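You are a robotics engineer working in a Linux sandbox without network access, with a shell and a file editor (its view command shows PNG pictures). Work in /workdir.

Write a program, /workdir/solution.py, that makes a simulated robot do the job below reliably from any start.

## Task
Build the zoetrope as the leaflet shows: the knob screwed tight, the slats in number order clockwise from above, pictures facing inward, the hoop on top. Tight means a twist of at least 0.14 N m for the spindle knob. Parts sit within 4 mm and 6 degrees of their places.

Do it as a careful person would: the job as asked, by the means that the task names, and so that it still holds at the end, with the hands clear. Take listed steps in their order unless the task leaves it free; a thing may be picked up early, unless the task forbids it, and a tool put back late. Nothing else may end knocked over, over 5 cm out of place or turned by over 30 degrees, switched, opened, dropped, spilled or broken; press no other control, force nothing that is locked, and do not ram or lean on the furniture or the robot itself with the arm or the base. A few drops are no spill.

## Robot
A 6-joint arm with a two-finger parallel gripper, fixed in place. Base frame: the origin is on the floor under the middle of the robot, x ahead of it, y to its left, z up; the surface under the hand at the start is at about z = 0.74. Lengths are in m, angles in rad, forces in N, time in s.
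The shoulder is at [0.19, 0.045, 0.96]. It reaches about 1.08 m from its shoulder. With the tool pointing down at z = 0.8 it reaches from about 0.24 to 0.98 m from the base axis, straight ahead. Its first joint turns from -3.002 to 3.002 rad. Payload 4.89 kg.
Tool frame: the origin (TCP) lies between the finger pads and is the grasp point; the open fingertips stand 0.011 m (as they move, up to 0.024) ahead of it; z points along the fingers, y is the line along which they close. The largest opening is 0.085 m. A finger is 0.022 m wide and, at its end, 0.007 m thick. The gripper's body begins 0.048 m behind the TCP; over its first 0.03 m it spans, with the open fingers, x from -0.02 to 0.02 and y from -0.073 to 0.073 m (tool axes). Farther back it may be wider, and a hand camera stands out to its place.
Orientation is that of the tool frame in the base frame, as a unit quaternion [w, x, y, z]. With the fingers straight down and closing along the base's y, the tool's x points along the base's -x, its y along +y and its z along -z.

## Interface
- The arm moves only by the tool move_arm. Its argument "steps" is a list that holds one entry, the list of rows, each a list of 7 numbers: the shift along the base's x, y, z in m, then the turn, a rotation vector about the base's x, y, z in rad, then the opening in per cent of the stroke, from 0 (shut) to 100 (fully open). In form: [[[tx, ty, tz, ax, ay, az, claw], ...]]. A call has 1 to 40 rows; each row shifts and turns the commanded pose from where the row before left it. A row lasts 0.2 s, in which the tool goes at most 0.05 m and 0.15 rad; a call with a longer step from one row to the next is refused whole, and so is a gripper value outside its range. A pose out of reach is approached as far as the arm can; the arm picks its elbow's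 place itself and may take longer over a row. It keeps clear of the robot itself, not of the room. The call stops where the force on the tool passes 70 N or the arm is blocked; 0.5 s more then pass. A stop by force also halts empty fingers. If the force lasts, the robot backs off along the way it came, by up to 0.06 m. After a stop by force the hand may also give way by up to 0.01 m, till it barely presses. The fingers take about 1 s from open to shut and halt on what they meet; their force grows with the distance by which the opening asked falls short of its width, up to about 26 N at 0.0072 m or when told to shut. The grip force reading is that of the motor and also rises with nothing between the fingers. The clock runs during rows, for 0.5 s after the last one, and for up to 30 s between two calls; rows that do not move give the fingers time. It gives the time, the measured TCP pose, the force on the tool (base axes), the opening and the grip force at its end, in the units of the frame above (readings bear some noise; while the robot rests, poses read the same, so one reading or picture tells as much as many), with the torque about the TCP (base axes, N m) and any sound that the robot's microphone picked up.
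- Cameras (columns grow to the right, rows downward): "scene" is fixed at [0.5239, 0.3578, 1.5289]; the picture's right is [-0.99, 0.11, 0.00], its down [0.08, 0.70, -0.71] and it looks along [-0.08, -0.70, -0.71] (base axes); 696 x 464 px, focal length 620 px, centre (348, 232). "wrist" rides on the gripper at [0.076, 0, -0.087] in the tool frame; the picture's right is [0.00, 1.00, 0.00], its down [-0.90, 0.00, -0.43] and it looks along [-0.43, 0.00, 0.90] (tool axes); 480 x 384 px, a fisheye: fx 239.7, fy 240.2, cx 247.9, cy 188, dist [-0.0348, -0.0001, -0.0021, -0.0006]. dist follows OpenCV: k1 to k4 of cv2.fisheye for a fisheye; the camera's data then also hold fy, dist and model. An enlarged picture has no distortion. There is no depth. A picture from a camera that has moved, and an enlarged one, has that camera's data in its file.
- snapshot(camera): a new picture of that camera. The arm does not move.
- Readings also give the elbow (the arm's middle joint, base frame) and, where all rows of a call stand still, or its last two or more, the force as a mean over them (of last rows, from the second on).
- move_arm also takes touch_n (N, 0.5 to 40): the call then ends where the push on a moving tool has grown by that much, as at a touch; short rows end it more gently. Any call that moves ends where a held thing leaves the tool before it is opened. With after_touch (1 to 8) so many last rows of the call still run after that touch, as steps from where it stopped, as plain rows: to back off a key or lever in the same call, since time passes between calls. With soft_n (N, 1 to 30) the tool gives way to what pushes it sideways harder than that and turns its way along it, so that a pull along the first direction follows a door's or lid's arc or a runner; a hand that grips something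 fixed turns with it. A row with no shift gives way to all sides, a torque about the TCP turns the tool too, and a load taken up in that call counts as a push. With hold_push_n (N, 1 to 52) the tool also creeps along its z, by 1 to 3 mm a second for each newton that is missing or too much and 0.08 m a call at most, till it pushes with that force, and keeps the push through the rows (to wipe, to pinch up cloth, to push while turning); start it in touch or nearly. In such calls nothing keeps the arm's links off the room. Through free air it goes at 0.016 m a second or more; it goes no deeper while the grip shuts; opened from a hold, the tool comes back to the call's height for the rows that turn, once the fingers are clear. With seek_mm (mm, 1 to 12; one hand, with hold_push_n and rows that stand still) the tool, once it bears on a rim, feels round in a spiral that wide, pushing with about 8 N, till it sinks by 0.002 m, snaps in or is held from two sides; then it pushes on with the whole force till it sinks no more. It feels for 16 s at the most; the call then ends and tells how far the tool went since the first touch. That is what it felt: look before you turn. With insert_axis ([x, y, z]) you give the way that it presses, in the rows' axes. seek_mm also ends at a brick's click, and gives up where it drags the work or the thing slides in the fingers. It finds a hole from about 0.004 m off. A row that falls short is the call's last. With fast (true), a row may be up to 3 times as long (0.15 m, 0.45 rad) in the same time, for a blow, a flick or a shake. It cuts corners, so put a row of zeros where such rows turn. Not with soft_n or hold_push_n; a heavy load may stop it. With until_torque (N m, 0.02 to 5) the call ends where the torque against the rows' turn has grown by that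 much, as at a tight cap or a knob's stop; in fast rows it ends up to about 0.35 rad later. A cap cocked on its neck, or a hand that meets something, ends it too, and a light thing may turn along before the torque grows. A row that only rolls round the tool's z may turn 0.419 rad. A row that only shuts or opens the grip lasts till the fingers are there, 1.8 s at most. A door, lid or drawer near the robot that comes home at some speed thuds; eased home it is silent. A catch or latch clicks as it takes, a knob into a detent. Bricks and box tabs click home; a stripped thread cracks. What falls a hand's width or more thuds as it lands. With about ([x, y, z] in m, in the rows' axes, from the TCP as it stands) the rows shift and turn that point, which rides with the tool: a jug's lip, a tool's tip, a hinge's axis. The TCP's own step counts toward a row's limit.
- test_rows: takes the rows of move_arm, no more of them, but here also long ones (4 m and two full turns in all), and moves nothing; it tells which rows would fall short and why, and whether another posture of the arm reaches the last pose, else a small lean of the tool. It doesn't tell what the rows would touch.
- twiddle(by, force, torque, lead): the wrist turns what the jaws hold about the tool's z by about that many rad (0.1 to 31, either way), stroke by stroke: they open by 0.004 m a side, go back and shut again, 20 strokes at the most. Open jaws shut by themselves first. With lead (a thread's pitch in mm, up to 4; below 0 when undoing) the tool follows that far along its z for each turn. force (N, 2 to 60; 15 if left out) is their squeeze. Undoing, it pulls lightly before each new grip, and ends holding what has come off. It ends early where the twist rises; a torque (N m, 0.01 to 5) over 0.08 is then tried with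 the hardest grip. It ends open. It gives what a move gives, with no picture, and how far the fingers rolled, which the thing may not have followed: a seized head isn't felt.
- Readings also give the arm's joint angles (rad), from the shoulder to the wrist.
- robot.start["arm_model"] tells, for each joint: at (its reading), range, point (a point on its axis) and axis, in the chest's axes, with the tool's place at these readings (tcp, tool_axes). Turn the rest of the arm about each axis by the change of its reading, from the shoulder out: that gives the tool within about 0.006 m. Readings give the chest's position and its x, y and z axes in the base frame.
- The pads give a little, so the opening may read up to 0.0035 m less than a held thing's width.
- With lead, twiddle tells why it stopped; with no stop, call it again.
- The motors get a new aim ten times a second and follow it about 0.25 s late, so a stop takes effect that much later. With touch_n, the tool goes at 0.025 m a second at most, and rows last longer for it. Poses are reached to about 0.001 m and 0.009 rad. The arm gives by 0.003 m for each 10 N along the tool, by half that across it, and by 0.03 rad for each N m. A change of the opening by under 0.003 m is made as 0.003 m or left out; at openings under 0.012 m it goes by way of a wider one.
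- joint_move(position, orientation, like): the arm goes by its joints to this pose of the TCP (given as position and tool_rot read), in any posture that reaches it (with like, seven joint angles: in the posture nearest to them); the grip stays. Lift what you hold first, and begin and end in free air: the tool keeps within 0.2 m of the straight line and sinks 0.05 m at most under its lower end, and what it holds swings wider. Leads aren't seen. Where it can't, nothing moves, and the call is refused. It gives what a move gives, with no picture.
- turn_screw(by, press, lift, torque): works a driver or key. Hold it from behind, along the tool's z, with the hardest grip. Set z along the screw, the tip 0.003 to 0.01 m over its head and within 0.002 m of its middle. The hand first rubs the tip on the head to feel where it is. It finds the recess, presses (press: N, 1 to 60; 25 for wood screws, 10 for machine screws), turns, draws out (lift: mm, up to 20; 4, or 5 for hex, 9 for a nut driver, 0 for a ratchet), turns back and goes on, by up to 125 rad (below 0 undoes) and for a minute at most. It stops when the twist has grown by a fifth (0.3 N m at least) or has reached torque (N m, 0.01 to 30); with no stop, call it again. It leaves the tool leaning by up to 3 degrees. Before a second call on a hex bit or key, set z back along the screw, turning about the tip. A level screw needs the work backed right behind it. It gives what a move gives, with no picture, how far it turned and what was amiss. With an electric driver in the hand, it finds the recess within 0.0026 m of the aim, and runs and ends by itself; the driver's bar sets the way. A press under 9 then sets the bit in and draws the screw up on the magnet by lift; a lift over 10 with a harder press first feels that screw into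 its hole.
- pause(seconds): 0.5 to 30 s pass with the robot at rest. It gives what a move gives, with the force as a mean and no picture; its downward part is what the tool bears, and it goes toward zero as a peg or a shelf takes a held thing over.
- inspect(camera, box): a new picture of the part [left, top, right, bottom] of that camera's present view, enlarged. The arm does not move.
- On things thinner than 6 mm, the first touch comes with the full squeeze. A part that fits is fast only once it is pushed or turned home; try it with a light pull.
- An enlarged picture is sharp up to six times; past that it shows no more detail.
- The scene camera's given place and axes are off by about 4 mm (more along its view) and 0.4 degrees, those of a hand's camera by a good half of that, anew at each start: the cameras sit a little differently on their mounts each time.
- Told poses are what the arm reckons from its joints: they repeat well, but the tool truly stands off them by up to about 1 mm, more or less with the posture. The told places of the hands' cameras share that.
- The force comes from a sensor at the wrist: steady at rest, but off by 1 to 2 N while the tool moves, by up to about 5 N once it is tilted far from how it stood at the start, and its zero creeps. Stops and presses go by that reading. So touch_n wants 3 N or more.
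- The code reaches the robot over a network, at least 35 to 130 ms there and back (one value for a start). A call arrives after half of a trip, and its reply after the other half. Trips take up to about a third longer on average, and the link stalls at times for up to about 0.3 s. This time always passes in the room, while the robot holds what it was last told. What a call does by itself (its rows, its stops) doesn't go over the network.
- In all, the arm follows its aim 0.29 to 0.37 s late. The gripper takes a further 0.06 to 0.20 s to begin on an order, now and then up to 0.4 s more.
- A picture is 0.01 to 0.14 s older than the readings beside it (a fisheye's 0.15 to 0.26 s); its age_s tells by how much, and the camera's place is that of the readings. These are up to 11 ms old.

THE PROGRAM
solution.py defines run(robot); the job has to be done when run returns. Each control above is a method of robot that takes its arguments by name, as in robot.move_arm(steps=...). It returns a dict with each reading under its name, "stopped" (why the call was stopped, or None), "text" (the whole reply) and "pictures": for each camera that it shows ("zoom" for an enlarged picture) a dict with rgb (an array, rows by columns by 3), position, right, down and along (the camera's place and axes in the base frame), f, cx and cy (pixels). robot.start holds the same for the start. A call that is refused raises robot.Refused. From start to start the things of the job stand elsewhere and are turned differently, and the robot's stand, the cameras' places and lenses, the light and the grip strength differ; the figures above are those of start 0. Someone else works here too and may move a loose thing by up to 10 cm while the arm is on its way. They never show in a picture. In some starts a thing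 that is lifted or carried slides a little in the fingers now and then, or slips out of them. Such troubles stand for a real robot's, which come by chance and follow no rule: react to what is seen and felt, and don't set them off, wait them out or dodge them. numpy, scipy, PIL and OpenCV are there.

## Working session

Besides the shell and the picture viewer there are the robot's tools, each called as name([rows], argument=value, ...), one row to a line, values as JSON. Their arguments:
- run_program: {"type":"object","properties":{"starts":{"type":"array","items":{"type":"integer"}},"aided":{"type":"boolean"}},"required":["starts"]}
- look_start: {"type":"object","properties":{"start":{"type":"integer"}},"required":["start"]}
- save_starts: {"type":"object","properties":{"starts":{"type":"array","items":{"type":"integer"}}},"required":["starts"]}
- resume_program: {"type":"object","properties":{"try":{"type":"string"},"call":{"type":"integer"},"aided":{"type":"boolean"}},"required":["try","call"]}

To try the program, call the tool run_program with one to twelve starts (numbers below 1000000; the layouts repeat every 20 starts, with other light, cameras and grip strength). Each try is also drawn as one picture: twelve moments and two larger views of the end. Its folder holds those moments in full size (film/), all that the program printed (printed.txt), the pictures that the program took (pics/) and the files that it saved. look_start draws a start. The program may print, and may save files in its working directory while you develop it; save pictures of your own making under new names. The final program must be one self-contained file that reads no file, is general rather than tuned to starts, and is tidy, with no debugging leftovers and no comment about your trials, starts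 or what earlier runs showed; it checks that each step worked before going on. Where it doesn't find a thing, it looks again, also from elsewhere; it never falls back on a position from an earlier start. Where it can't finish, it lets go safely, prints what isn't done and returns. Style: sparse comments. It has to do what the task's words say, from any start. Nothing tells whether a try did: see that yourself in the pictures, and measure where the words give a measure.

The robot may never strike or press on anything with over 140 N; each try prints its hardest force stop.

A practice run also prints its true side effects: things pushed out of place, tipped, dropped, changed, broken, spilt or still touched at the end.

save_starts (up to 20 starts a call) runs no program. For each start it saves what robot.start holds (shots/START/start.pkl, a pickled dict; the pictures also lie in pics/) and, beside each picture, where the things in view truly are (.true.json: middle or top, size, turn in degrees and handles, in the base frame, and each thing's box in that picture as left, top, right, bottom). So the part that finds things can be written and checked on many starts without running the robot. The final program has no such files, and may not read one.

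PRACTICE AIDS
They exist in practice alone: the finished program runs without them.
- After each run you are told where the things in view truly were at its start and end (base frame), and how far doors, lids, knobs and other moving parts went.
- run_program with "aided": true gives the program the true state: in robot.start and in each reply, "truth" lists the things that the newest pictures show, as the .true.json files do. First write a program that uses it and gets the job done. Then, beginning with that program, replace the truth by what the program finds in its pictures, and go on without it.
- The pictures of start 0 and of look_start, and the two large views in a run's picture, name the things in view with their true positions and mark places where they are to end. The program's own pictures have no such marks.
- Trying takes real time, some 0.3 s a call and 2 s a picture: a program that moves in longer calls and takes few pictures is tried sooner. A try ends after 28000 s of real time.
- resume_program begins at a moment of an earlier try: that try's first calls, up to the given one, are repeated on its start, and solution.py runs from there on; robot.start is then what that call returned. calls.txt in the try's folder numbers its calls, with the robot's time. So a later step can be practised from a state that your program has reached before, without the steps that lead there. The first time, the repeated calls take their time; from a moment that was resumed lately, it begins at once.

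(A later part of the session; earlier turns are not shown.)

```bash
cd /workdir && cat src/core.py
```

```text
"""Builds the zoetrope: stacks the spindle, tightens the knob, sets the slats, lays the hoop on."""
from collections import namedtuple
from functools import partial

import cv2
import numpy as np
from scipy.optimize import linear_sum_assignment
from scipy.spatial.transform import Rotation

UP = np.array([0.0, 0.0, 1.0])
TABLE = 0.74
MAT = TABLE + 0.008

# face and hole: the radii of a ring's upper edges; upper and lower: its edges' heights from its middle;
# depth: how far past its middle the fingertips go.
Kind = namedtuple("Kind", "name radius height face hole upper lower depth")
COLUMN = Kind("wooden column", 0.016, 0.030, 0.0160, 0.0055, 0.0144, -0.0131, 0.0)
COLLAR = Kind("brass collar", 0.012, 0.008, 0.01143, 0.0061, 0.0040, -0.0036, 0.003)
BEARING = Kind("ball bearing", 0.014, 0.009, 0.01344, 0.0061, 0.0045, -0.0024, 0.0035)
KNOB = Kind("knob", 0.014, 0.015, 0.0133, 0.0043, 0.0075, -0.0033, 0.002)
BASE_RADIUS, BASE_RIM, SPINDLE_TIP = 0.070, 0.7457, 0.8587
DRUM_RADIUS, DRUM_THICK, HUB_RADIUS, DRUM_FACE = 0.087, 0.016, 0.016, 0.8205
SLOT_CIRCLE, SLOT_LONG, SLOT_WIDE, SLOT_DEEP = 0.074, 0.0346, 0.0043, 0.0118
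SLAT = np.array([0.034, 0.004, 0.090])
SLAT_TOP = DRUM_FACE - SLOT_DEEP + SLAT[2]
HOOP_OUTER, HOOP_INNER, HOOP_HEIGHT, HOOP_LID = 0.0872, 0.066, 0.014, 0.006

STROKE = 0.085
WRIST_RANGE = 2.98
CAMERA_AT = np.array([0.0758, 0.0, -0.0859])
CAMERA_AXES = np.array([[0, 1, 0], [-0.90236, 0, -0.43098], [-0.43098, 0, 0.90236]]).T
CLEAR_OF_FINGERS = 0.08
FISHEYE = dict(f=240.0, cx=247.9, cy=188.0, dist=[-0.0348, -0.0001, -0.0021, -0.0006])


class Trouble(Exception):
    """A step that could not be done."""


def unit(v):
    v = np.asarray(v, float)
    return v / np.maximum(np.linalg.norm(v, axis=-1, keepdims=True), 1e-12)


def wrap(a):
    return (a + np.pi) % (2 * np.pi) - np.pi


def heading(a):
    return np.stack([np.cos(a), np.sin(a), np.zeros_like(a)], -1)


def bearing_of(v):
    return float(np.arctan2(v[1], v[0]))


def at_height(p, z):
    return np.array([p[0], p[1], z])


def apart(p, q):
    return float(np.hypot(p[0] - q[0], p[1] - q[1]))


def turn(rotvec):
    return Rotation.from_rotvec(rotvec).as_matrix()


def rotvec_of(R):
    return Rotation.from_matrix(R).as_rotvec()


def swing(a, b):
    """The shortest rotation vector that takes the direction a to b."""
    axis = np.cross(a, b)
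    return unit(axis) * np.arctan2(np.linalg.norm(axis), np.dot(a, b))


def down(yaw, lean=0.0):
    """Fingers down, the camera looking along yaw; lean raises the camera's side."""
    R = np.column_stack([-heading(yaw), heading(yaw + np.pi / 2), -UP])
    return turn(R[:, 1] * lean) @ R


def yaw_and_tilt(R):
    tilt = swing(-UP, R[:, 2])
    return bearing_of(-(turn(-tilt) @ R)[:, 0]), tilt


def fingertip(width):
    """How far the fingertips stand ahead of the TCP at this opening."""
    return np.sqrt(0.05715 ** 2 - (width / 2 - 0.0051) ** 2) - 0.0327


class Arm:
    def __init__(self, robot):
        self.robot = robot
        self.read(robot.start)
        self.aim = self.p, self.R
        self.claw = float(np.clip(100 * self.width / STROKE, 0, 100))

    def read(self, reply):
        self.reply = reply
        self.p = np.array(reply["position"], float)
        self.R = Rotation.from_quat(np.roll(reply["tool_rot"], -1)).as_matrix()
        self.width = reply["gripper_width"]
        self.joints = reply["joint angles"]
        self.force = np.array(reply.get("mean force", reply["contact_force"]), float)

    @staticmethod
    def shoulder(p, R):
        wrist = p - 0.242 * R[:, 2] - [0.06, 0, 0]
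        return bearing_of(wrist) - np.arcsin(min(1.0, 0.1326 / np.hypot(wrist[0], wrist[1])))

    def wrist(self, p, R):
        """The last joint's angle at this pose."""
        link = np.cross(heading(self.shoulder(p, R) + np.pi / 2), R[:, 2])
        return float(np.arctan2(-link @ R[:, 1], link @ R[:, 0]))

    def rows(self, poses, step, swivel):
        """Rows through the poses, turning the way that the wrist's range allows."""
        (p0, R0), rows = self.aim, []
        roll0 = self.joints[-1] + wrap(self.wrist(p0, R0) - self.joints[-1])
        for p1, R1 in poses:
            (yaw0, tilt0), (yaw1, tilt1) = yaw_and_tilt(R0), yaw_and_tilt(R1)
            roll1 = self.wrist(p1, R1)
            sweep = self.shoulder(p1, R1) - self.shoulder(p0, R0) - (roll1 - roll0)
            sweep += wrap(yaw1 - yaw0 - sweep)
            bend = np.linalg.norm(tilt1 - tilt0)
            n = int(np.ceil(max(1, np.linalg.norm(p1 - p0) / step, (abs(sweep) + bend) / swivel, bend / 0.15)))
            for s in np.arange(1, n + 1) / n:
                R = turn(tilt0 + s * (tilt1 - tilt0)) @ down(yaw0 + s * sweep)
                rows.append([*((p1 - p0) / n).tolist(), *rotvec_of(R @ R0.T).tolist(), self.claw])
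                R0 = R
            p0, roll0 = p1, roll1
            rows += self.still(1) if n > 1 and p1 is not poses[-1][0] else []
        return rows

    def reaches(self, *poses):
        if any(abs(self.wrist(p, R)) > WRIST_RANGE for p, R in poses):
            return False
        rows = self.rows(poses, 0.12, 0.8)
        try:
            return "would fall short" not in self.robot.test_rows(steps=[rows])["text"]
        except self.robot.Refused:
            return False

    def send(self, rows, **options):
        """Runs the rows; False if they were stopped or fell short."""
        for i in range(0, len(rows), 40):
            self.read(self.robot.move_arm(steps=[rows[i:i + 40]], **options))
            p, R = self.aim
            for row in rows[i:i + 40]:
                p, R = p + row[:3], turn(row[3:6]) @ R
            self.aim = p, R
            if self.reply["stopped"] or "out of reach" in self.reply["text"]:
                self.aim = self.p, self.R
                return False
            if np.linalg.norm(self.p - p) > 0.002 and np.linalg.norm(self.force) < 4:
                note('ASTRAY', np.round((self.p - p) * 1e3, 1), options, self.reply['text'][:150])  #DEV
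                self.aim = self.p, self.R
        return True

    def still(self, n):
        return [[0.0] * 6 + [self.claw]] * n

    def go(self, *poses, step=0.048, rest=False, opening=None):
        """Moves through the poses; with rest, the arm then stands still enough for a picture."""
        if opening is not None:
            self.claw = float(np.clip(100 * opening / STROKE, 0, 100))
        rows = self.rows(poses, step, 0.36)
        fast = any(np.linalg.norm(r[:3]) > 0.0495 or np.linalg.norm(r[3:6]) > 0.148 for r in rows)
        if not self.send(rows + self.still(rest * (4 if fast else 2)), **({"fast": True} if fast else {})):
            return False
        return np.allclose(self.aim[0], poses[-1][0]) or self.send(self.rows(poses[-1:], 0.02, 0.1) + self.still(2 * rest))

    def feel(self, p, R, force, step=0.005):
        """Moves gently toward the pose; False where it meets something on the way."""
        return self.send(self.rows([(p, R)], step, 0.1), touch_n=force)

    def seek(self, force, width):
        """Presses down and feels round for the way on."""
        self.read(self.robot.move_arm(steps=[self.still(5)], hold_push_n=force, seek_mm=width, insert_axis=[0, 0, -1]))
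        self.aim = self.p, self.aim[1]

    def grip(self, opening):
        self.claw = float(np.clip(100 * opening / STROKE, 0, 100))
        self.send(self.still(1))
        return self.width


def camera_axes(picture):
    u, _, vt = np.linalg.svd(np.column_stack([picture[k] for k in ("right", "down", "along")]))
    return u @ vt


class View:
    """An undistorted picture with its camera; fix corrects the camera's place on its mount."""

    def __init__(self, picture, fix=np.zeros(6)):
        self.image = cv2.GaussianBlur(np.asarray(picture["rgb"], np.float32), (0, 0), 0.8)
        self.f = picture["f"]
        self.centre = np.array([picture["cx"], picture["cy"]]) - 0.5
        self.told = np.array(picture["position"], float), camera_axes(picture)
        self.grains = {}
        self.correct(fix)

    def correct(self, fix):
        p, axes = self.told
        self.p, self.axes = p + axes @ fix[:3], axes @ turn(fix[3:])

    def pixel(self, points):
        q = (points - self.p) @ self.axes
        return self.centre + self.f * q[..., :2] / np.maximum(q[..., 2:], 1e-3)

    def onto(self, point, z):
        """Where the line of sight through the point meets the height z."""
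        return self.p + (point - self.p) * (z - self.p[2]) / (point[2] - self.p[2])

    def grain(self, blur):
        """The direction of the edges, as a vector of twice their normal's angle."""
        if blur not in self.grains:
            light = np.log(self.image + 25)
            gx, gy = (cv2.Sobel(light, -1, *d, scale=1 / 8) for d in ((1, 0), (0, 1)))
            xx, yy, xy = (gx * gx).mean(-1), (gy * gy).mean(-1), (gx * gy).mean(-1)
            field = np.dstack([xx - yy, 2 * xy]) / (xx + yy + 0.025 ** 2)[..., None]
            self.grains[blur] = cv2.GaussianBlur(field, (0, 0), blur)
        return self.grains[blur]

    def inside(self, pixels, margin=1):
        size = np.array(self.image.shape[1::-1])
        return np.all((pixels >= margin) & (pixels <= size - 1 - margin), -1)

    def sample(self, pixels, image=None):
        image = self.image if image is None else image
        grid = np.asarray(pixels, np.float32)
        flat = np.clip(grid.reshape(-1, grid.shape[-2], 2), -1e4, 1e4)
        out = cv2.remap(image, flat, None, cv2.INTER_LINEAR, borderMode=cv2.BORDER_REPLICATE)
        return out.reshape(grid.shape[:-1] + image.shape[2:])

    def plan(self, centre, half, res):
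        """The picture laid on a level plane: colours, where they are valid, and the points."""
        g = np.arange(-half, half + res / 2, res)
        points = centre + np.stack([*np.meshgrid(g, g), np.zeros((len(g), len(g)))], -1)
        pixels = self.pixel(points)
        return self.sample(pixels), self.inside(pixels), points


def fisheye_pixels(slopes):
    across = np.maximum(np.linalg.norm(slopes, axis=-1, keepdims=True), 1e-9)
    t = np.arctan(across)
    t = t * (1 + sum(k * t ** (2 * i + 2) for i, k in enumerate(FISHEYE["dist"])))
    return np.array([FISHEYE["cx"], FISHEYE["cy"]]) + FISHEYE["f"] * t * slopes / across


def around(centre, radius):
    return centre + radius * heading(np.arange(8) * np.pi / 4)


def hand_picture(arm, points):
    """An enlarged picture of the hand camera that takes in these points."""
    q = ((points - arm.p) @ arm.R - CAMERA_AT) @ CAMERA_AXES
    slopes = np.clip(q[:, :2] / np.maximum(q[:, 2:], 0.01), [-1.5, -0.95], [1.5, 0.9])
    middle, half = (slopes.max(0) + slopes.min(0)) / 2, max(np.ptp(slopes, axis=0).max() / 2, 0.17)
    grid = np.stack(np.meshgrid(*[np.linspace(-half, half, 5)] * 2), -1)
    px = fisheye_pixels(middle + grid)
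    box = np.clip([px[:, 0, 0].max(), px[0, :, 1].max(), px[:, -1, 0].min(), px[-1, :, 1].min()], 0, [480, 384] * 2)
    picture = arm.robot.inspect(camera="wrist", box=[int(round(b)) for b in box])["pictures"]["zoom"]
    arm.R = camera_axes(picture) @ CAMERA_AXES.T
    note('pic', arm.p.tolist())  #DEV
    return dict(picture, position=arm.p + arm.R @ CAMERA_AT)
```

```bash
cd /workdir && cat src/vision.py
```

```text
# Outlines are (points, tangents, seen); seen from the camera, a shape lies left of its tangents.

def circle(centre, radius, axis=UP, n=48):
    outward = heading(np.arange(n) * 2 * np.pi / n) @ turn(swing(UP, axis)).T
    return centre + radius * outward, np.cross(axis, outward), np.ones(n, bool)


def line(a, b, n):
    return a + np.outer((np.arange(n) + 0.5) / n, b - a), np.tile(unit(b - a), (n, 1)), np.ones(n, bool)


def box(centre, long, short, n=7):
    """A rectangle from its half sides, less its corners."""
    sides = [line(centre + s * (-0.85 * long - short), centre + s * (0.85 * long - short), n) for s in (1, -1)]
    ends = [line(centre + s * (long - 0.7 * short), centre + s * (long + 0.7 * short), 2) for s in (1, -1)]
    return join(*sides, *ends)


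def join(*outlines):
    return tuple(np.concatenate(part) for part in zip(*outlines))


def where(outline, seen):
    return outline[0], outline[1], outline[2] & seen


def normals_in(view, points, tangents):
    at = view.pixel(points)
    along = unit(view.pixel(points + 1e-4 * tangents) - at)
    return at, along[..., ::-1] * [-1, 1]


def trace(view, outline, reach, shade):
    """The strongest edge across each point of an outline; shade is the change of colour outward."""
    at, normals = normals_in(view, *outline[:2])
    steps = np.arange(-reach - 1, reach + 1.01, 0.5)
    profile = view.sample(at[:, None] + normals[:, None] * steps[:, None])
    slope = profile[:, 2:] - profile[:, :-2]
    slope = np.linalg.norm(slope, axis=-1) / np.sqrt(3) if shade is None else slope @ shade
    peak, rows = np.argmax(slope[:, 1:-1], 1) + 1, np.arange(len(at))
    before, top, after = (slope[rows, peak + k] for k in (-1, 0, 1))
    offset = steps[peak + 1] + np.clip(0.25 * (before - after) / np.minimum(before - 2 * top + after, -1e-6), -0.5, 0.5)
    seen = outline[2] & view.inside(at, reach + 2)
    return at + normals * offset[:, None], normals, seen, seen & (top > 2.5)


def fit(views, model, guess, spread, reaches, shade=None):
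    """Fits model(x, view), an outline, to the edges; gives x and the share of it that is found."""
    guess = np.array(guess, float)
    x, stiffness = guess.copy(), (0.5 / np.asarray(spread, float)) ** 2
    for reach in reaches:
        traces = [trace(view, model(x, view), reach, shade) for view in views]
        seen, clear = (np.concatenate([t[k] for t in traces]) for k in (2, 3))

        def misses(y):
            outlines = [model(y, view)[0] for view in views]
            return np.concatenate([((v.pixel(o) - t[0]) * t[1]).sum(1) for v, o, t in zip(views, outlines, traces)])

        first = misses(x)
        slopes = np.stack([(misses(x + d) - first) / 1e-6 for d in 1e-6 * np.eye(len(x))], 1)
        miss = first
        for scale in np.geomspace(reach, max(0.5, reach / 5), 8):
            weighted = slopes.T * clear / (1 + (miss / scale) ** 2)
            step = -np.linalg.solve(weighted @ slopes + np.diag(stiffness), weighted @ first + stiffness * (x - guess))
            miss = first + slopes @ step
        x += step
    return x, float(np.sum(clear & (np.abs(miss) < 1)) / max(seen.sum(), 0.3 * len(seen)))


def search(views, model, reach, step):
    """Slides model(view), an outline, about in the level; gives its best agreement with the edges, and the shift."""
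    g = np.arange(-round(reach / step), round(reach / step) + 1) * step
    shifts = np.stack(np.meshgrid(g, g, [0.0]), -1).reshape(-1, 3)
    scores = 0
    for view in views:
        points, tangents, seen = model(view)
        x, y = normals_in(view, points[seen], tangents[seen])[1].T
        blur = max(1, round(0.5 * step * view.f / np.linalg.norm(points.mean(0) - view.p)))
        pixels = view.pixel(points[seen] + shifts[:, None])
        agreement = (view.sample(pixels, view.grain(blur)) * np.column_stack([x * x - y * y, 2 * x * y])).sum(-1)
        scores = scores + (agreement * view.inside(pixels)).mean(1) / len(views)
    return float(scores.max()), shifts[scores.argmax()]


def tipped(x):
    return turn([x[0], x[1], 0.0])[:, 2]


def ring_outline(kind, centre, axis, eye):
    sight = unit(eye - centre)
    axis = axis if sight @ axis > 0 else -axis
    top, foot = centre + kind.upper * axis, centre + kind.lower * axis
    open_face = sight @ axis > 0.2
    face, hole, rim = circle(top, kind.face, axis, 40), circle(top, kind.hole, axis, 24), circle(foot, kind.radius, axis, 32)
    side = kind.radius * unit(np.cross(axis, sight))
    n = round(kind.height / 0.003)
    steep = np.linalg.norm(np.cross(axis, sight)) * kind.height > 0.005
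    return join(where(face, open_face | ((face[0] - top) @ sight > 0)), where(hole, open_face),
                where(rim, (rim[0] - foot) @ sight > 0.15 * kind.radius),
                *[where(line(foot + s * side, top + s * side, n), steep) for s in (1, -1)])


def rest_height(kind, axis):
    """How high the middle of a ring stands over its lowest point."""
    return kind.height / 2 * abs(axis[2]) + kind.radius * np.hypot(axis[0], axis[1])


def fit_ring(views, kind, centre, axis, spread, reaches=(6, 4, 3, 2, 2)):
    """Middle, axis and share found; the radii may give a little, as the bevels shine or not."""
    frame = turn(swing(UP, axis))

    def model(x, view):
        return ring_outline(kind._replace(face=x[5], hole=x[6]), x[:3], frame @ tipped(x[3:]), view.p)

    x, share = fit(views, model, [*centre, 0, 0, kind.face, kind.hole], [*spread, 5e-5, 5e-5], reaches)
    alike = abs(x[5] - kind.face) < 0.0007 and abs(x[6] - kind.hole) < 0.0009
    return x[:3], frame @ tipped(x[3:]), share * alike


def find_ring(views, kind, near, reach=0.008):
    """The pose of a ring that stands, leans or lies about there: middle, axis, share of it found."""
    poses = [(TABLE, UP), (MAT, UP)]
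    for tilt, n in ((0.3, 8), (0.6, 12)):
        poses += [(TABLE, np.cos(tilt) * UP + np.sin(tilt) * way) for way in heading(np.arange(n) * 2 * np.pi / n)]
    poses += [(floor, way) for floor in (TABLE, MAT) for way in heading(np.arange(16) * np.pi / 16)]
    tried = []
    for floor, axis in poses:
        centre = at_height(near, floor + rest_height(kind, axis))
        score, shift = search(views, lambda view: ring_outline(kind, centre, axis, view.p), reach, 0.001)
        tried.append((score, centre + shift, axis))
    tried.sort(key=lambda t: -t[0])
    fits = [fit_ring(views, kind, centre, axis, [0.003] * 3 + [0.1] * 2) for _, centre, axis in tried[:6]]
    centre, axis, share = max(fits, key=lambda f: f[2])
    return centre, axis * np.sign(axis[2] + 1e-9), share


def fit_circle(view, centre, axis, radius, spread, reaches):
    """The rim of a red thing: middle, axis and share found."""
    frame = turn(swing(UP, axis))
    x, share = fit([view], lambda x, _: circle(x[:3], radius, frame @ tipped(x[3:]), 90), [*centre, 0, 0], spread, reaches, LESS_RED)
    return x[:3], frame @ tipped(x[3:]), share


def slot_outline(angle):
    return box(SLOT_CIRCLE * heading(angle), SLOT_LONG / 2 * heading(angle + np.pi / 2), -SLOT_WIDE / 2 * heading(angle))


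SLOTS = join(*[slot_outline(-k * np.pi / 6) for k in range(12)])
FIXED = 1e-7
BRIGHTER = np.ones(3) / 3
LESS_RED = np.array([-1.0, 0.5, 0.5])


def drum_outline(centre, yaw, axis=UP):
    R = turn(swing(UP, axis)) @ turn(yaw * UP)
    return centre + SLOTS[0] @ R.T, SLOTS[1] @ R.T, SLOTS[2]


def find_drum(view, near, reach=0.012, axis=UP, seen=lambda yaw: True, spread=(0.005, 0.005, 0.005, 0.02, 0.02)):
    """The middle of the drum floor's face, its axis, the direction of one slot, and the share found."""
    tried = [(*search([view], lambda _: where(drum_outline(near, yaw, axis), seen(yaw)), reach, 0.002), yaw)
             for yaw in np.arange(12) * np.pi / 72]
    _, shift, yaw = max(tried, key=lambda t: t[0])
    frame, shown = turn(swing(UP, axis)), seen(yaw)
    x, share = fit([view], lambda x, _: where(drum_outline(x[:3], x[5], frame @ tipped(x[3:])), shown),
                   [*near + shift, 0, 0, yaw], [*spread, 0.05], (7, 4, 3, 2), BRIGHTER)
    return x[:3], frame @ tipped(x[3:]), x[5], share


def calibrate(views, centre, yaw):
    """The hand camera's offset on its mount, from views of the drum floor from several sides."""
    def model(x, view):
        view.correct(x[:6])
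        return drum_outline(x[6:9], x[9], tipped(x[10:]))

    x, share = fit(views, model, [0] * 6 + [*centre, yaw, 0, 0], [0.002] * 3 + [0.004] * 3 + [0.005] * 3 + [0.05, 0.01, 0.01],
                   (12, 8, 5, 3, 2, 2), BRIGHTER)
    return x[:6], x[6:9], share


def tones(colours):
    """Logarithms of brightness, of red over green and of green over blue."""
    red, green, blue = np.moveaxis(np.log(np.asarray(colours, np.float32) + 15), -1, 0)
    return np.stack([(red + green + blue) / 3, red - green, green - blue], -1)


def redness(tone):
    return tone[..., 1] - np.maximum(tone[..., 2], 0)


def woodness(tone):
    return np.minimum(tone[..., 1] + tone[..., 2], 2 * tone[..., 2])


def find_round(view, centre, half, shade, rims):
    """Likely places of a big round thing, best first; rims pairs each radius with the shade's rise inward."""
    res, gap = 0.004, 0.009
    colours, valid, points = view.plan(at_height(centre, 0.757), half, res)
    field, score = np.where(valid, shade(tones(colours)), np.nan).astype(np.float32), 0
    for radius, rise in rims:
        for way in heading(np.arange(24) * np.pi / 12):
            inner, outer = (cv2.warpAffine(field, np.column_stack([np.eye(2), -way[:2] * r / res]), field.shape,
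                                           borderValue=np.nan) for r in (radius - gap, radius + gap))
            score = score + np.nan_to_num(np.clip((inner - outer) / rise, -1, 1)) / (24 * len(rims))
    score = cv2.GaussianBlur(score, (0, 0), 1.2)
    peaks = (score == cv2.dilate(score, np.ones((15, 15)))) & (score > 0.45)
    return list(points[peaks][np.argsort(-score[peaks])])


def disc(outer, inner=0.0):
    g = np.arange(-int(outer), int(outer) + 1)
    r = np.hypot(*np.meshgrid(g, g))
    kernel = ((r <= outer) & (r >= inner)).astype(np.float32)
    return kernel / kernel.sum()


class Plan:
    """What lies about on the table, seen from above; grounds are the tones of the table and the mats."""

    def __init__(self, view, grounds, centre, half, res=0.002):
        colours, self.valid, self.points = view.plan(centre, half, res)
        self.valid &= view.pixel(self.points)[..., 1] < view.centre[1] + CLEAR_OF_FINGERS * view.f
        self.whole = cv2.erode(self.valid * 1.0, np.ones((17, 17))) > 0
        self.res, self.tone = res, tones(colours)
        self.lighter = self.tone[..., 0] - tones(cv2.medianBlur(colours.astype(np.uint8), 2 * round(0.035 / res) + 1))[..., 0]
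        away = np.stack([np.linalg.norm((self.tone - g) * [0.08, 1, 1], axis=-1) + 0.5 * np.maximum(self.tone[..., 0] - g[0] - 0.2, 0)
                         for g in grounds])
        self.mat = (away[1] < away[0]) * 1.0
        self.odd = np.clip(np.maximum(away.min(0) / 0.04, np.abs(self.lighter) / 0.25) - 1, 0, 1).astype(np.float32) * self.valid
        self.table = grounds[0]

    def at(self, field, points):
        cells = np.round((points[..., :2] - self.points[0, 0, :2]) / self.res).astype(int)
        inside = np.all((cells >= 0) & (cells < len(field)), -1)
        cells = np.clip(cells, 0, len(field) - 1)
        return field[cells[..., 1], cells[..., 0]] * inside

    def bulky(self):
        """Points, 2 cm apart, that large things cover."""
        kernel, stride = disc(0.04 / self.res), round(0.02 / self.res)
        odd, valid = (cv2.filter2D(np.float32(f), -1, kernel, borderType=cv2.BORDER_CONSTANT) for f in (self.odd, self.valid))
        return self.points[::stride, ::stride][((odd > 0.55 * valid) & self.valid)[::stride, ::stride]]

    def spots(self):
        """Small things that lie free: for each its place and how unlike each kind of ring it looks."""
        kernel = np.pad(disc(6), 9) - disc(15, 11)
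        score = cv2.GaussianBlur(cv2.filter2D(self.odd, -1, kernel), (0, 0), 1.5)
        found = []
        for i in zip(*np.nonzero((score == cv2.dilate(score, np.ones((17, 17)))) & (score > 0.35) & self.whole)):
            distance = np.linalg.norm(self.points - self.points[i], axis=-1)
            own = (distance < 0.013) & (self.odd > 0.5)
            size = self.res * np.sqrt(self.odd[distance < 0.021].sum() / np.pi)
            looks = np.array([size, np.median(self.lighter[own]), *(np.median(self.tone[own], 0) - self.table)[1:]])
            doubt = (max(0.0, 0.7 - score[i]) / 0.1) ** 2
            found.append((self.points[i], {kind: doubt + (((looks - usual) / spread) ** 2).sum() for kind, (usual, spread) in LOOKS.items()}))
        return found


# Radius, lightness and two tones against the table's: what is usual and by how much it varies.
LOOKS = {COLUMN: ([0.019, 0.0, 0.26, 0.24], [0.002, 0.5, 0.08, 0.08]),
         COLLAR: ([0.014, 0.0, 0.2, 0.4], [0.002, 0.5, 0.1, 0.18]),
         BEARING: ([0.014, 0.0, 0.12, -0.04], [0.002, 0.5, 0.06, 0.06]),
         KNOB: ([0.016, -0.7, 0.13, -0.06], [0.002, 0.2, 0.06, 0.06])}


def ground_tones(base_view, base, drum_view, drum):
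    table = np.median(tones(base_view.sample(base_view.pixel(circle(base, 0.095)[0]))), 0)
    beside = tones(drum_view.sample(drum_view.pixel(np.vstack([circle(drum, r)[0] for r in (0.105, 0.125)]))))
    other = np.linalg.norm((beside - table)[:, 1:], axis=1) > 0.06
    return table, np.median(beside[other] if other.mean() > 0.15 else beside, 0)


def slat_axes(facing, lean=0.0):
    """Across a slat, out of its picture, and up."""
    across = heading(facing - np.pi / 2)
    return turn(across * lean) @ np.column_stack([across, heading(facing), UP])


def face_outline(foot, axes):
    """The border of a slat's picture, and the line where the slat leaves the rack."""
    corners = [(-0.0158, 0.03), (-0.0158, 0.0824), (0.0158, 0.0824), (0.0158, 0.03), (-0.015, 0.009), (0.015, 0.009)]
    a, b, c, d, e, f = foot + np.array([[x, SLAT[1] / 2, z] for x, z in corners]) @ axes.T
    return join(line(a, b, 6), line(b, c, 6), line(c, d, 6), line(e, f, 4))


def rack_place(centre, facing, place):
    return centre + slat_axes(facing) @ [0.045 * (place % 6 - 2.5), 0.0275 - 0.055 * (place // 6), 0]


def rough_rack(plan):
    """How well a rack shows, its middle and the way that it faces, toward the robot."""
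    field = plan.odd * (redness(plan.tone) < 0.3) * np.clip((plan.table[0] + 0.1 - plan.tone[..., 0]) / 0.3, 0.3, 1)
    field = cv2.resize(field.astype(np.float32), None, fx=1 / 3, fy=1 / 3, interpolation=cv2.INTER_AREA)
    g = np.arange(-32, 33) * 3 * plan.res
    grid, best = np.stack([*np.meshgrid(g, g), np.zeros((65, 65))], -1), (-1,)
    for facing in np.arange(48) * np.pi / 48:
        x, y, _ = np.moveaxis(np.abs(grid @ slat_axes(facing)), -1, 0)
        inner, outer = (x < 0.135) & (y < 0.045), (x < 0.165) & (y < 0.085)
        rim = outer & ~inner
        score = cv2.filter2D(field, -1, inner / inner.sum() - rim / rim.sum(), borderType=cv2.BORDER_CONSTANT)
        row, column = np.unravel_index(score.argmax(), score.shape)
        if score.max() > best[0]:
            best = score.max(), plan.points[3 * row + 1, 3 * column + 1], facing
    score, centre, facing = best
    return score, at_height(centre, MAT), facing + np.pi * (heading(facing) @ centre > 0)


def rack_outline(centre, facing, places, leans):
    return join(*[face_outline(rack_place(centre, facing, i), slat_axes(facing, lean)) for i, lean in zip(places, leans)])


def search_rack(view, centre, facing, places):
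    tried = [(*search([view], lambda _: rack_outline(centre, facing + d, places, [0] * 12), 0.033, 0.003), facing + d)
             for d in np.arange(-7, 8) * 0.025]
    _, shift, facing = max(tried, key=lambda t: t[0])
    return centre + shift, facing


def fit_rack(view, centre, facing, places):
    """The rack's middle and facing, and for each of these places the slat's foot, axes and share found."""
    n = len(places)
    x, _ = fit([view], lambda x, _: rack_outline(at_height(x, MAT), x[2], places, x[3:]), [*centre[:2], facing] + [0] * n,
               [0.003, 0.003, 0.0005 * n] + [0.02] * n, (9, 6, 4, 3, 2), -BRIGHTER)
    centre, facing, slats = at_height(x, MAT), x[2], {}
    across = slat_axes(facing)[:, 0]
    for place, lean in zip(places, x[3:]):
        foot = rack_place(centre, facing, place)
        y, share = fit([view], lambda y, _: face_outline(foot + y[0] * across, slat_axes(facing, y[1])),
                       [0, lean], [0.001, 0.01], (3, 2), -BRIGHTER)
        slats[place] = foot + y[0] * across, slat_axes(facing, y[1]), share
    return centre, facing, slats


def numeral(number):
    """A number as the slats show it, at 2 pixels a millimetre."""
    digits = []
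    for digit in str(number):
        cells = np.array([[c == "#" for c in row.split()[int(digit)]] for row in DIGITS], np.float32)
        digits.append(cv2.resize(cells, (16, 24)))
    text = np.hstack([np.pad(d, ((3, 3), (1, 2))) for d in digits])
    margin = (46 - text.shape[1]) // 2
    return cv2.GaussianBlur(np.pad(text, ((0, 0), (margin, 46 - text.shape[1] - margin))), (0, 0), 1.6)


DIGITS = """
.####. ..##.. .####. .####. ...##. ###### .####. ###### .####. .####.
##..## ####.. ##..## ##..## ..###. ##.... ##..#. ....## ##..## ##..##
##..## ..##.. ....## ....## .#.##. ##.... ##.... ...##. ##..## ##..##
##..## ..##.. ...##. ..###. .#.##. #####. #####. ...##. .####. ##..##
##..## ..##.. ..##.. ...##. #..##. ....## ##..## ..##.. .####. .#####
##..## ..##.. .##... ....## ###### ....## ##..## ..##.. ##..## ....##
##..## ..##.. ##.... ##..## ...##. ##..## ##..## .##... ##..## .#..##
.####. ###### ###### .####. ...##. .####. .####. .##... .####. .####.
""".strip().splitlines()


def number_scores(view, foot, axes):
    """How well the print on a slat matches each of the numbers 1 to 12."""
    x, z = np.meshgrid(np.arange(0.0135, -0.0136, -0.0005), np.arange(0.0785, 0.0555, -0.0005))
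    ink = -view.sample(view.pixel(foot + np.stack([x, np.full_like(x, 0.002), z], -1) @ axes.T)).mean(-1)
    ink, *numerals = [a - cv2.GaussianBlur(a, (0, 0), 4) for a in [ink] + [numeral(n) for n in range(1, 13)]]
    return np.array([cv2.matchTemplate(ink, n, cv2.TM_CCOEFF_NORMED).max() for n in numerals])


def hidden(points, eye, boxes):
    """Which points lie behind any of these boxes, each a middle, axes and half sides."""
    behind = np.zeros(len(points), bool)
    for middle, axes, half in boxes:
        start, way = (points - middle) @ axes, (eye - points) @ axes + 1e-12
        enter, leave = np.sort([(-half - start) / way, (half - start) / way], 0)
        behind |= np.maximum(enter.max(1), 0) < np.minimum(leave.min(1), 1)
    return behind


def slat_box(foot, axes):
    return foot + SLAT[2] / 2 * axes[:, 2], axes, SLAT / 2


def slot_place(centre, yaw, slot):
    """The foot and the axes of a slat that stands in this slot, counted clockwise."""
    angle = yaw - slot * np.pi / 6
    return centre + SLOT_CIRCLE * heading(angle) - SLOT_DEEP * UP, slat_axes(angle + np.pi)


def sight_slot(view, centre, yaw, slot, boxes):
    """The drum's middle, the direction of slot 0, the foot of a slat in this slot, and the share of that slot found."""
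    def seen(angle):
        return ~hidden(drum_outline(centre, angle)[0], view.p, boxes)

    centre, axis, angle, _ = find_drum(view, centre, 0.002, UP, seen, (0.001, 0.001, 0.0003, 0.003, 0.003))
    yaw += wrap(12 * (angle - yaw)) / 12
    own = where(drum_outline(centre, yaw, axis), seen(yaw))
    points, tangents, shown = (np.split(part, 12)[slot] for part in own)
    shift, share = fit([view], lambda x, _: (points + x, tangents, shown), np.zeros(3), [0.0003, 0.0003, FIXED], (3, 2), BRIGHTER)
    note('slot', np.round(shift[:2] * 1e3, 2), np.round(axis[:2], 3), round(share, 2))  #DEV
    return centre, yaw, points.mean(0) + shift - SLOT_DEEP * UP, share


def edge_outline(foot, axes, eye):
    """The narrow side of a held slat that is toward the eye: its flanks, and its lower end."""
    side = np.sign((eye - foot) @ axes[:, 0])
    corners = [[side * SLAT[0] / 2, y * side * SLAT[1] / 2, z] for y, z in ((-1, 0), (1, 0), (1, 0.055), (-1, 0.055))]
    a, b, c, d = foot + np.array(corners) @ axes.T
    return join(line(b, c, 14), line(d, a, 14)), line(0.8 * a + 0.2 * b, 0.2 * a + 0.8 * b, 4)


def fit_held_slat(view, foot, axes):
    """A slat in the fingers, which may have slid or turned in its own plane: foot, axes and share found."""
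    hold = np.array([0, 0, SLAT[2] - 0.012])

    def pose(x):
        turned = axes @ turn([x[3], x[4], 0])
        return foot + axes @ (hold + x[:3]) - turned @ hold, turned

    x, _ = fit([view], lambda x, _: edge_outline(*pose(x), view.p)[0], np.zeros(5), [FIXED, 0.0005, FIXED, 0.01, FIXED], (8, 4, 2), BRIGHTER)
    x, _ = fit([view], lambda x, _: edge_outline(*pose(x), view.p)[1], x, [0.001, FIXED, 0.001, FIXED, 0.02], (50, 4), BRIGHTER)
    x, share = fit([view], lambda x, _: join(*edge_outline(*pose(x), view.p)), x, [0.001, 0.0005, 0.001, 0.01, 0.02], (3, 2), BRIGHTER)
    note('held', np.round(x * 1e3, 2), round(share, 2))  #DEV
    return *pose(x), share


def fit_standing_slat(view, foot, axes):
    """How far a slat's top stands over its due height, and the share of it found."""
    def model(x, _):
        middle, long, short = foot + axes @ (x + [0, 0, SLAT[2]]), SLAT[0] / 2 * axes[:, 0], SLAT[1] / 2 * axes[:, 1]
        return join(box(middle, long, short), *[line(middle + s * (long - 0.6 * short), middle + s * (long + 0.6 * short), 3) for s in (1, -1)])

    tried = [(search([view], lambda _: model(np.array([0, 0, z]), view), 0.004, 0.0004), z) for z in np.arange(-2, 8) * 0.002]
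    (_, shift), z = max(tried, key=lambda t: t[0][0])
    x, share = fit([view], model, shift @ axes + [0, 0, z], [0.001, 0.001, 0.002], (5, 3, 2))
    note('stands', np.round(x * 1e3, 2), round(share, 2))  #DEV
    return x[2], share


def standing_slats(view, centre):
    """From above the drum: the direction of one slot, and which slots hold a slat, clockwise from it."""
    def outline(yaw):
        return join(drum_outline(centre, yaw), drum_outline(at_height(centre, SLAT_TOP), yaw))

    yaw = max(np.arange(24) * np.pi / 144, key=lambda yaw: search([view], lambda _: outline(yaw), 0.002, 0.002)[0])
    fits = [fit_standing_slat(view, *slot_place(centre, yaw, slot)) for slot in range(12)]
    return yaw, np.array([share > 0.5 for _, share in fits])
```

```bash
cd /workdir && sed -n 1,360p src/job.py
```

```text
# Points on the hand, its camera and the wrist, in the tool frame.
HAND = np.array([[x, s * y, z] for s in (1, -1) for x, y, z in (
    (0, 0.025, 0.01), (0.015, 0.05, -0.02), (-0.015, 0.05, -0.02), (0.02, 0.073, -0.05), (-0.02, 0.073, -0.05), (-0.04, 0.02, -0.08),
    (0.07, 0.025, -0.06), (0.11, 0.025, -0.07), (0.04, 0.04, -0.18), (-0.04, 0.04, -0.18), (0.06, 0.04, -0.26), (-0.06, 0.04, -0.26))])
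SURVEY, OVER_ALL, OVER_SPINDLE, CLOSE_UP = 1.15, 1.06, 0.95, 0.87
KNOB_START, KNOB_TIGHT, TWIST = 0.8505, 0.843, 0.2
NUDGES = 0.001 * np.array([(0, 0), (0, 0), (0, 0.6), (0, -0.6), (1, 0), (-1, 0), (0, 1.2), (0, -1.2), (2, 0), (-2, 0)])

Spot = namedtuple("Spot", "place costs examined")


def known_spot(place, kind):
    return Spot(place, {k: 0 if k is kind else np.inf for k in LOOKS}, True)


class Job:
    def __init__(self, robot):
        self.robot, self.arm = robot, Arm(robot)
        self.fix = np.zeros(6)
        self.base = self.drum = self.hoop = self.rack = self.side = self.spare = self.grounds = None
        self.taken = self.held_width = self.lost = self.yaw = None
        self.spots, self.tall = [], np.zeros((0, 3))
        self.places, self.standing, self.unsure = {}, set(), False

    # Moving and looking

    def crowding(self, p, R):
        """How deep the hand would be in the things that stand about; each counts as an upright cylinder."""
        things = [[*spot.place[:2], 0.02, 0.78] for spot in self.spots] + [[*point[:2], 0.03, 1.02] for point in self.tall]
        things += [[*self.base[:2], 0.025, SPINDLE_TIP + 0.01], [*self.drum[:2], DRUM_RADIUS + 0.015, self.drum[2] + 0.02],
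                   [0, 0, 9, MAT + 0.005]]
        things, points = np.array(things), (p + HAND @ R.T)[:, None]
        inside = things[:, 2] - np.linalg.norm(points[..., :2] - things[:, :2], axis=-1)
        return np.clip(np.minimum(inside, things[:, 3] - points[..., 2]), 0, 0.03).max(1).sum() / 0.03

    def move(self, *poses, **options):
        if not self.arm.go(*poses, **options):
            raise Trouble(self.arm.reply["stopped"] or "the arm fell short")

    def route(self, p, R, height):
        """Up, across and down to the pose, round the robot's body if need be; None if there is no way."""
        start, turned = self.arm.aim
        if any(self.crowding(at_height(start + s * (p - start), height), R) > 0.1 for s in np.linspace(0.1, 0.9, 9)):
            height = max(height, OVER_ALL if apart(start, p) > 0.05 else 0)
        first, last = at_height(start, max(start[2], height)), at_height(p, max(p[2], height))
        sweep = wrap(bearing_of(last) - bearing_of(first))

        def corner(share, like):
            back = turn((share - 1) * sweep * UP)
            return at_height(apart(like, [0, 0]) * heading(bearing_of(first) + share * sweep), max(first[2], last[2])), back @ R

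        for corners in ([], [corner(0.5, first), corner(1, first)], [corner(0, last), corner(0.5, last)]):
            poses = [(first, turned)] * int(first[2] > start[2]) + corners + [(last, R)] * int(last[2] > p[2]) + [(p, R)]
            if self.arm.reaches(*poses):
                return poses

    def travel(self, p, R, height=OVER_SPINDLE, **options):
        poses = self.route(p, R, height)
        if poses is None:
            raise Trouble("the arm finds no way there")
        self.move(*poses, **{"step": 0.048 if self.taken else 0.08, **options})

    def look(self, *points):
        return View(hand_picture(self.arm, np.vstack(points)), self.fix)

    def overlook(self, place, radius, height=SURVEY):
        """A picture of a place, from as nearly above it as the arm gets."""
        yaw = bearing_of(place)
        for shift in (0, 0.06, 0.12, 0.2, 0.3, 0.45):
            p = at_height(place + shift * unit(self.base - place), height)
            R = down(yaw, -np.arctan2(max(0, (place - p) @ heading(yaw)), height - place[2] + 0.1))
            poses = self.route(p, R, OVER_SPINDLE)
            if poses:
                self.move(*poses, step=0.08, rest=True)
                return self.look(around(place, radius))
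        raise Trouble("the arm cannot look there")

    def tile(self, i, j):
        """A place to look at, i steps from the base toward the drum floor's mat and j steps away from the robot."""
        along, out = unit(self.side * [1, 1, 0]), unit(np.cross(self.side, UP))
        out *= np.sign(out @ self.base)
        return at_height(self.base + (0.03 + 0.33 * i) * along + (0.22 * j - 0.05) * out, MAT + 0.004)

    def tiles(self, near):
        grid = [self.tile(i, j) for i in range(-1, 3) for j in range(-1, 3)]
        return sorted((p for p in grid if 0.3 < apart(p, [0, 0]) < 0.95), key=lambda p: apart(p, near))

    # Gripping

    def take(self, p, R, opening, width, height=OVER_SPINDLE):
        arm = self.arm
        self.travel(p - 0.035 * R[:, 2], R, height, opening=opening)
        if not arm.feel(p, R, 5) and np.linalg.norm(arm.p - p) > 0.003:
            raise Trouble("the fingers met something")
        arm.grip(0)
        self.taken = p, R, opening
        note('grip', arm.width, np.round((arm.p - p) * 1e3, 1), np.round(arm.force, 1))  #DEV
        if abs(arm.width - width + 0.0005) > min(0.003, width / 2):
            raise Trouble("the fingers did not close on it as they should")
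        self.held_width = arm.width
        gripped = arm.p, arm.R
        self.move((p + 0.02 * UP, R), step=0.007)
        return gripped

    def check_held(self):
        if self.arm.width < max(0.002, self.held_width - 0.004):
            raise Trouble("it has left the fingers")

    def lower(self, p, R, slack):
        """Lowers what is held to the pose's height, feeling round for the way on where it is stopped."""
        arm = self.arm
        for _ in range(3):
            arm.feel(at_height(arm.aim[0], p[2]), R, 5)
            note('lower', np.round((arm.p - p) * 1e3, 1), np.round(arm.force, 1))  #DEV
            self.check_held()
            if arm.p[2] > p[2] + slack:
                arm.seek(8, 4)
                note('seek', np.round((arm.p - p) * 1e3, 1), np.round(arm.force, 1), arm.reply['stopped'])  #DEV
                self.check_held()
            if arm.p[2] < p[2] + slack:
                return
        raise Trouble("it does not go home")

    def release(self, rise):
        arm = self.arm
        arm.grip(self.taken[2])
        self.taken = None
        self.move((arm.aim[0] + rise * UP, arm.aim[1]), step=0.02, rest=True)

    def let_go(self):
        """Puts what is still held back where it was, and lifts the hand clear."""
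        arm = self.arm
        self.unsure = True
        if self.taken:
            self.lost = arm.p
        if self.taken and arm.width > 0.002 and np.linalg.norm(arm.p - self.taken[0]) > 0.01:
            p, R, _ = self.taken
            poses = self.route(p + 0.02 * UP, R, OVER_ALL) or self.route(p + 0.02 * UP, R, OVER_SPINDLE)
            if poses and arm.go(*poses):
                arm.feel(p, R, 4)
        if self.taken:
            arm.grip(self.taken[2])
        self.taken = None
        arm.go((at_height(arm.p, max(arm.p[2], OVER_SPINDLE)), arm.R), step=0.03)

    # Finding things

    def find_large(self, view, near, half):
        """The base, the drum floor and the hoop, as far as this picture shows them."""
        bases = find_round(view, near, half, redness, [(BASE_RADIUS, 0.3)])
        hoops = find_round(view, near, half, redness, [(0.086, 0.3), (0.063, -0.3)])
        drums = [find_drum(view, at_height(p, MAT + DRUM_THICK), 0.02) for p in find_round(view, near, half, woodness, [(DRUM_RADIUS, 0.2)])[:6]]
        return bases[:1], [drum[0] for drum in drums if drum[3] > 0.6][:1], hoops[:1]

    def get_bearings(self):
        arm, ahead = self.arm, np.array([0.35, -0.2, TABLE])
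        found = self.find_large(View(self.robot.snapshot(camera="scene")["pictures"]["scene"]), ahead, 0.8)
        for way in (-0.2, -0.8, -1.4, 0.4):
            if all(found):
                break
            self.base = self.drum = at_height(0.5 * heading(way), TABLE)
            for view in (self.overlook(at_height(0.65 * heading(way), TABLE), 0.35),
                         View(self.robot.snapshot(camera="scene")["pictures"]["scene"])):
                found = [old or new for old, new in zip(found, self.find_large(view, ahead, 0.8))]
        if not all(found):
            raise Trouble("the base, the drum floor and the hoop are not all to be seen")
        self.base, self.drum, self.hoop = (f[0] for f in found)
        self.side = self.drum - self.base
        arm.claw = 50.0
        tiles = [self.tile(i, j) for i, j in ((0, 0), (0, 1), (1, 1), (1, 0))]
        views = [self.overlook(tile, 0.26) for tile in tiles]
        self.grounds = ground_tones(views[0], at_height(self.base, TABLE), views[-1], at_height(self.drum, MAT))
        for tile, view in zip(tiles, views):
            self.survey(tile, view)
        self.calibrate()

    def sight_drum(self):
        """Finds the loose drum floor from close above: its middle, axis and a slot's direction."""
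        for tile in [None, self.drum] + self.tiles(self.drum):
            if tile is not None:
                drums = self.find_large(self.overlook(tile, 0.26), tile, 0.3)[1]
                if not drums:
                    continue
                self.drum = drums[0]
            *pose, share = find_drum(self.overlook(self.drum, 0.1, self.drum[2] + 0.13), self.drum, 0.016)
            note('drum', pose, share)  #DEV
            if share > 0.6:
                self.drum = pose[0]
                return pose
        raise Trouble("the drum floor is not to be seen")

    def calibrate(self):
        """Finds how the hand camera sits on its mount, from the drum floor's slots and the base's rim."""
        self.fix = np.zeros(6)
        centre, _, yaw = self.sight_drum()
        views = []
        for side, height in ((0, 0.25), (1, 0.11), (0, 0.08), (-1, 0.11)):
            way = bearing_of(centre) + 1.3 * side
            self.move((centre + height * UP - 0.07 * side * heading(way + np.pi / 2), down(way)), rest=True)
            views.append(self.look(around(centre, 0.1)))
        fix, centre, share = calibrate(views, centre, yaw)
        if share < 0.7:
            raise Trouble("the views of the drum floor do not agree")
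        self.fix = fix
        view = self.overlook(self.base, 0.095, OVER_SPINDLE)
        rim = at_height(self.base, BASE_RIM)
        rim += search([view], lambda _: circle(rim, BASE_RADIUS), 0.02, 0.002)[1]
        rim, _, share = fit_circle(view, rim, UP, BASE_RADIUS, [0.005, 0.005, 0.008, FIXED, FIXED], (12, 6, 3, 2))
        if share < 0.5:
            raise Trouble("the base's rim is not clear")
        self.fix[:3] += CAMERA_AXES.T @ [0, 0, rim[2] - BASE_RIM]
        self.drum = centre + (BASE_RIM - rim[2]) * UP
        view.correct(self.fix)
        tip = at_height(rim, SPINDLE_TIP)
        tip += search([view], lambda _: circle(tip, 0.003, n=24), 0.001, 0.00025)[1]
        self.base = at_height((rim + tip) / 2, BASE_RIM)
        note('tip - rim', np.round((tip - rim)[:2] * 1e3, 2))  #DEV
        note('fix', np.round(self.fix, 5), self.base, self.drum, share)  #DEV

    def survey(self, place, view=None):
        """Notes the small things and the tall things round a place."""
        plan = Plan(view or self.overlook(place, 0.26), self.grounds, place, 0.34)
        tall = [p for p in plan.bulky() if apart(p, self.base) > 0.11 and min(apart(p, self.drum), apart(p, self.hoop)) > 0.13]
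        self.tall = np.vstack([self.tall[plan.at(plan.valid, self.tall) == 0], *tall])
        spots = [spot for spot in self.spots if not plan.at(plan.whole, spot.place)]
        for p, costs in plan.spots():
            same = [spot for spot in self.spots if spot.examined and apart(spot.place, p) < 0.012]
            if min(costs.values()) < 16 and apart(p, self.base) > 0.08 and apart(p, self.drum) > 0.09 \
                    and all(apart(p, point) > 0.025 for point in tall):
                spots.append(same[0] if same else Spot(p, costs, False))
        self.spots = spots
        note('spots', [(np.round(s.place[:2], 3).tolist(), np.minimum(99, np.round(list(s.costs.values()))).astype(int).tolist()) for s in self.spots], len(self.tall))  #DEV

    def examine(self, place):
        """Looks at a small thing from two sides: its kind, middle and axis, and the two views."""
        p, yaws = at_height(place, CLOSE_UP), bearing_of(place) + 0.3 * np.arange(-9, 9)
        costs = np.array([self.crowding(p, down(yaw)) + 0.02 * abs(yaw - bearing_of(place)) for yaw in yaws])
        first = np.argmin(np.convolve(costs, np.ones(5), "valid"))
        self.travel(p, down(yaws[first]), opening=0.045, rest=True)
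        views = [self.look(around(place, 0.055))]
        self.move((p, down(yaws[first + 4])), rest=True)
        views.append(self.look(around(place, 0.055)))
        fits = {kind: find_ring(views, kind, place, 0.012) for kind in LOOKS}
        kind = max(fits, key=lambda k: fits[k][2])
        centre, axis, share = fits[kind]
        note('examine', np.round([f[2] for f in fits.values()], 2), np.round(centre, 4), np.round(axis, 2))  #DEV
        if axis[2] > np.cos(0.1):
            centre, axis = at_height(centre, min((TABLE, MAT), key=lambda z: abs(z + kind.height / 2 - centre[2])) + kind.height / 2), UP
        return kind if share > 0.4 else None, centre, axis, views

    def find(self, kind):
        """Examines the likely spots; where the thing is at none, looks about afresh, and at last at the unlikely ones."""
        near = min(self.spots, key=lambda spot: spot.costs[kind]).place if self.spots else self.drum
        for tile, doubt in [(None, 10), (near, 10)] + [(tile, 12) for tile in self.tiles(near)] + [(None, np.inf)]:
            if tile is not None:
                self.survey(tile)
            for spot in sorted((spot for spot in self.spots if spot.costs[kind] < doubt), key=lambda spot: spot.costs[kind])[:6]:
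                self.spots = [other for other in self.spots if other is not spot]
                found, centre, axis, views = self.examine(spot.place)
                if found is kind:
                    return centre, axis, views
                self.spots.append(known_spot(centre if found else spot.place, found))
        self.spots = []
        raise Trouble("it is not to be seen")

    # The spindle

    def choose_grasp(self, kind, centre, axis, views):
        """The pose that takes a ring most nearly along its axis with room for the fingers and the hand."""
        floor = centre[2] - rest_height(kind, axis)
        plans = [Plan(view, self.grounds, at_height(centre, floor + 0.004), 0.05, 0.001) for view in views]
        odd = np.minimum(plans[0].odd, plans[1].odd)
        if axis[2] > 0.99 and floor < MAT - 0.004 and kind is not COLUMN:
            odd = np.maximum(odd, plans[0].mat * plans[1].mat)
        pads = np.array([[x, s * (kind.radius + y), 0] for s in (1, -1) for x in np.arange(-12, 13, 2) * 0.001 for y in np.arange(3, 16, 2) * 0.001])
        ends = [axis, -axis] if axis[2] < 0.3 else [axis]
        if axis[2] > 0.999:
            poses = [(axis, down(yaw)) for yaw in np.arange(36) * np.pi / 18]
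        else:
            poses = [(end, down(bearing_of(axis) + flip, lean)) for end in ends for flip in (0, np.pi) for lean in np.arange(-0.55, 1.0, 0.05)]
        options = []
        for end, R in poses:
            lean, left = np.arcsin(R[2, 0]), np.arctan2(end @ R[:, 0], -end @ R[:, 2])
            depth = min(kind.depth if abs(left) < 0.3 else 0.005, (centre[2] - floor - 0.001 - 0.011 * abs(np.sin(lean))) / np.cos(lean))
            p = centre - (fingertip(2 * kind.radius) - depth) * R[:, 2]
            cost = 3 * self.crowding(p, R) + 20 * plans[0].at(odd, centre + pads @ R.T).mean() * (kind is not COLUMN or axis[2] < 0.9)
            if -0.7 < left < 1.2:
                options.append((cost + 2 * abs(left) + 0.03 * abs(self.arm.wrist(p, R)), p, R, end))
        for cost, p, R, end in sorted(options, key=lambda o: o[0]):
            if self.arm.reaches((at_height(p, CLOSE_UP), R), (p, R)):
                note('grasp', round(cost, 2), 'yaw', round(yaw_and_tilt(R)[0], 2), 'lean', round(np.arcsin(R[2, 0]), 2), 'crowd', round(self.crowding(p, R), 2))  #DEV
                return p, R, end
        raise Trouble("there is no way to grip it")

    def over_spindle(self, grip, yaw, height):
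        """The pose that holds a thing upright on the spindle's line; grip is its lowest middle and its axis in the tool frame."""
        R = down(yaw, np.arctan2(grip[1][0], -grip[1][2]))
        R = turn(swing(R @ grip[1], UP)) @ R
        return at_height(self.base, height) - R @ grip[0], R

    def carry_over(self, grip, height, seat):
        """Brings what is held over the spindle, turned the way that leaves the hand most room."""
        def cost(yaw):
            p, R = self.over_spindle(grip, yaw, seat)
            return self.crowding(p, R) + 0.2 * abs(self.arm.wrist(p, R)) + 0.1 * abs(self.arm.wrist(p, R) - self.arm.joints[-1])

        for yaw in sorted(np.arange(24) * np.pi / 12, key=cost):
            p, R = self.over_spindle(grip, yaw, height)
            poses = self.route(p, R, p[2])
            if poses and self.arm.reaches(*poses, self.over_spindle(grip, yaw, seat)):
                self.move(*poses, rest=True)
                self.check_held()
                return yaw
        raise Trouble("the arm cannot bring it over the spindle")

    def in_hand(self, point, axis, pose=None):
        p, R = pose or (self.arm.p, self.arm.R)
        return (point - p) @ R, axis @ R

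    def in_room(self, grip):
        return self.arm.p + self.arm.R @ grip[0], self.arm.R @ grip[1]

    def thread(self, grip, yaw, seat, slack):
        """Slides what is held down the spindle, as far as the palm lets it."""
        self.move(self.over_spindle(grip, yaw, SPINDLE_TIP + 0.005))
        lean = np.arccos(-grip[1][2])
        room = min(0.075, 0.047 / np.cos(lean)) - grip[0] @ grip[1]
        self.lower(*self.over_spindle(grip, yaw, max(seat + 0.0005, SPINDLE_TIP - room)), slack)

    def fetch_ring(self, kind, seat):
        """Takes a ring and slides it onto the spindle; the fingers still hold it."""
        centre, axis, views = self.find(kind)
        p, R, axis = self.choose_grasp(kind, centre, axis, views)
        self.spots.append(known_spot(centre, kind))
        gripped = self.take(p, R, 2 * kind.radius + 0.009, 2 * kind.radius, CLOSE_UP)
        foot, axis = self.in_hand(centre - kind.height / 2 * axis, axis, gripped)
        grip = foot * [1, 0, 1], unit(axis * [1, 0, 1])
        yaw = self.carry_over(grip, SPINDLE_TIP + 0.02, seat)
        foot, axis = self.in_room(grip)
        centre = foot + kind.height / 2 * axis
        view = self.look(around(centre, 0.035), around(at_height(self.base, SPINDLE_TIP), 0.01))
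        centre = centre + search([view], lambda _: ring_outline(kind, centre, axis, view.p), 0.005, 0.0005)[1]
        centre, seen_axis, share = fit_ring([view], kind, centre, axis, [0.001, 0.001, 0.00002, 0.01, 0.01])
        note('in hand', np.round((self.in_hand(centre - kind.height / 2 * seen_axis, axis)[0] - grip[0]) * 1e3, 1), np.round(seen_axis @ self.arm.R - grip[1], 3), round(share, 2))  #DEV
        if share > 0.35:
            grip = self.in_hand(centre - kind.height / 2 * seen_axis, seen_axis)
        self.thread(grip, yaw, seat, 0.003 if kind is KNOB else 0.006)
        self.spots.pop()

    def check_ring(self, kind, seat):
        centre = at_height(self.base, seat + kind.height / 2)
        for side in (0, 1.5, -1.5):
            self.move((at_height(self.base, SPINDLE_TIP + 0.045), down(bearing_of(self.base) + side)), rest=True)
            view = self.look(around(centre, 0.035))
            seen, _, share = fit_ring([view], kind, centre, UP, [0.0004, 0.0004, 0.003, 0.01, 0.01], (10, 6, 3, 2, 2))
            note('seat', np.round((seen - centre) * 1e3, 1), round(share, 2))  #DEV
            if share > 0.3 and abs(seen[2] - centre[2]) < 0.003:
                return
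```

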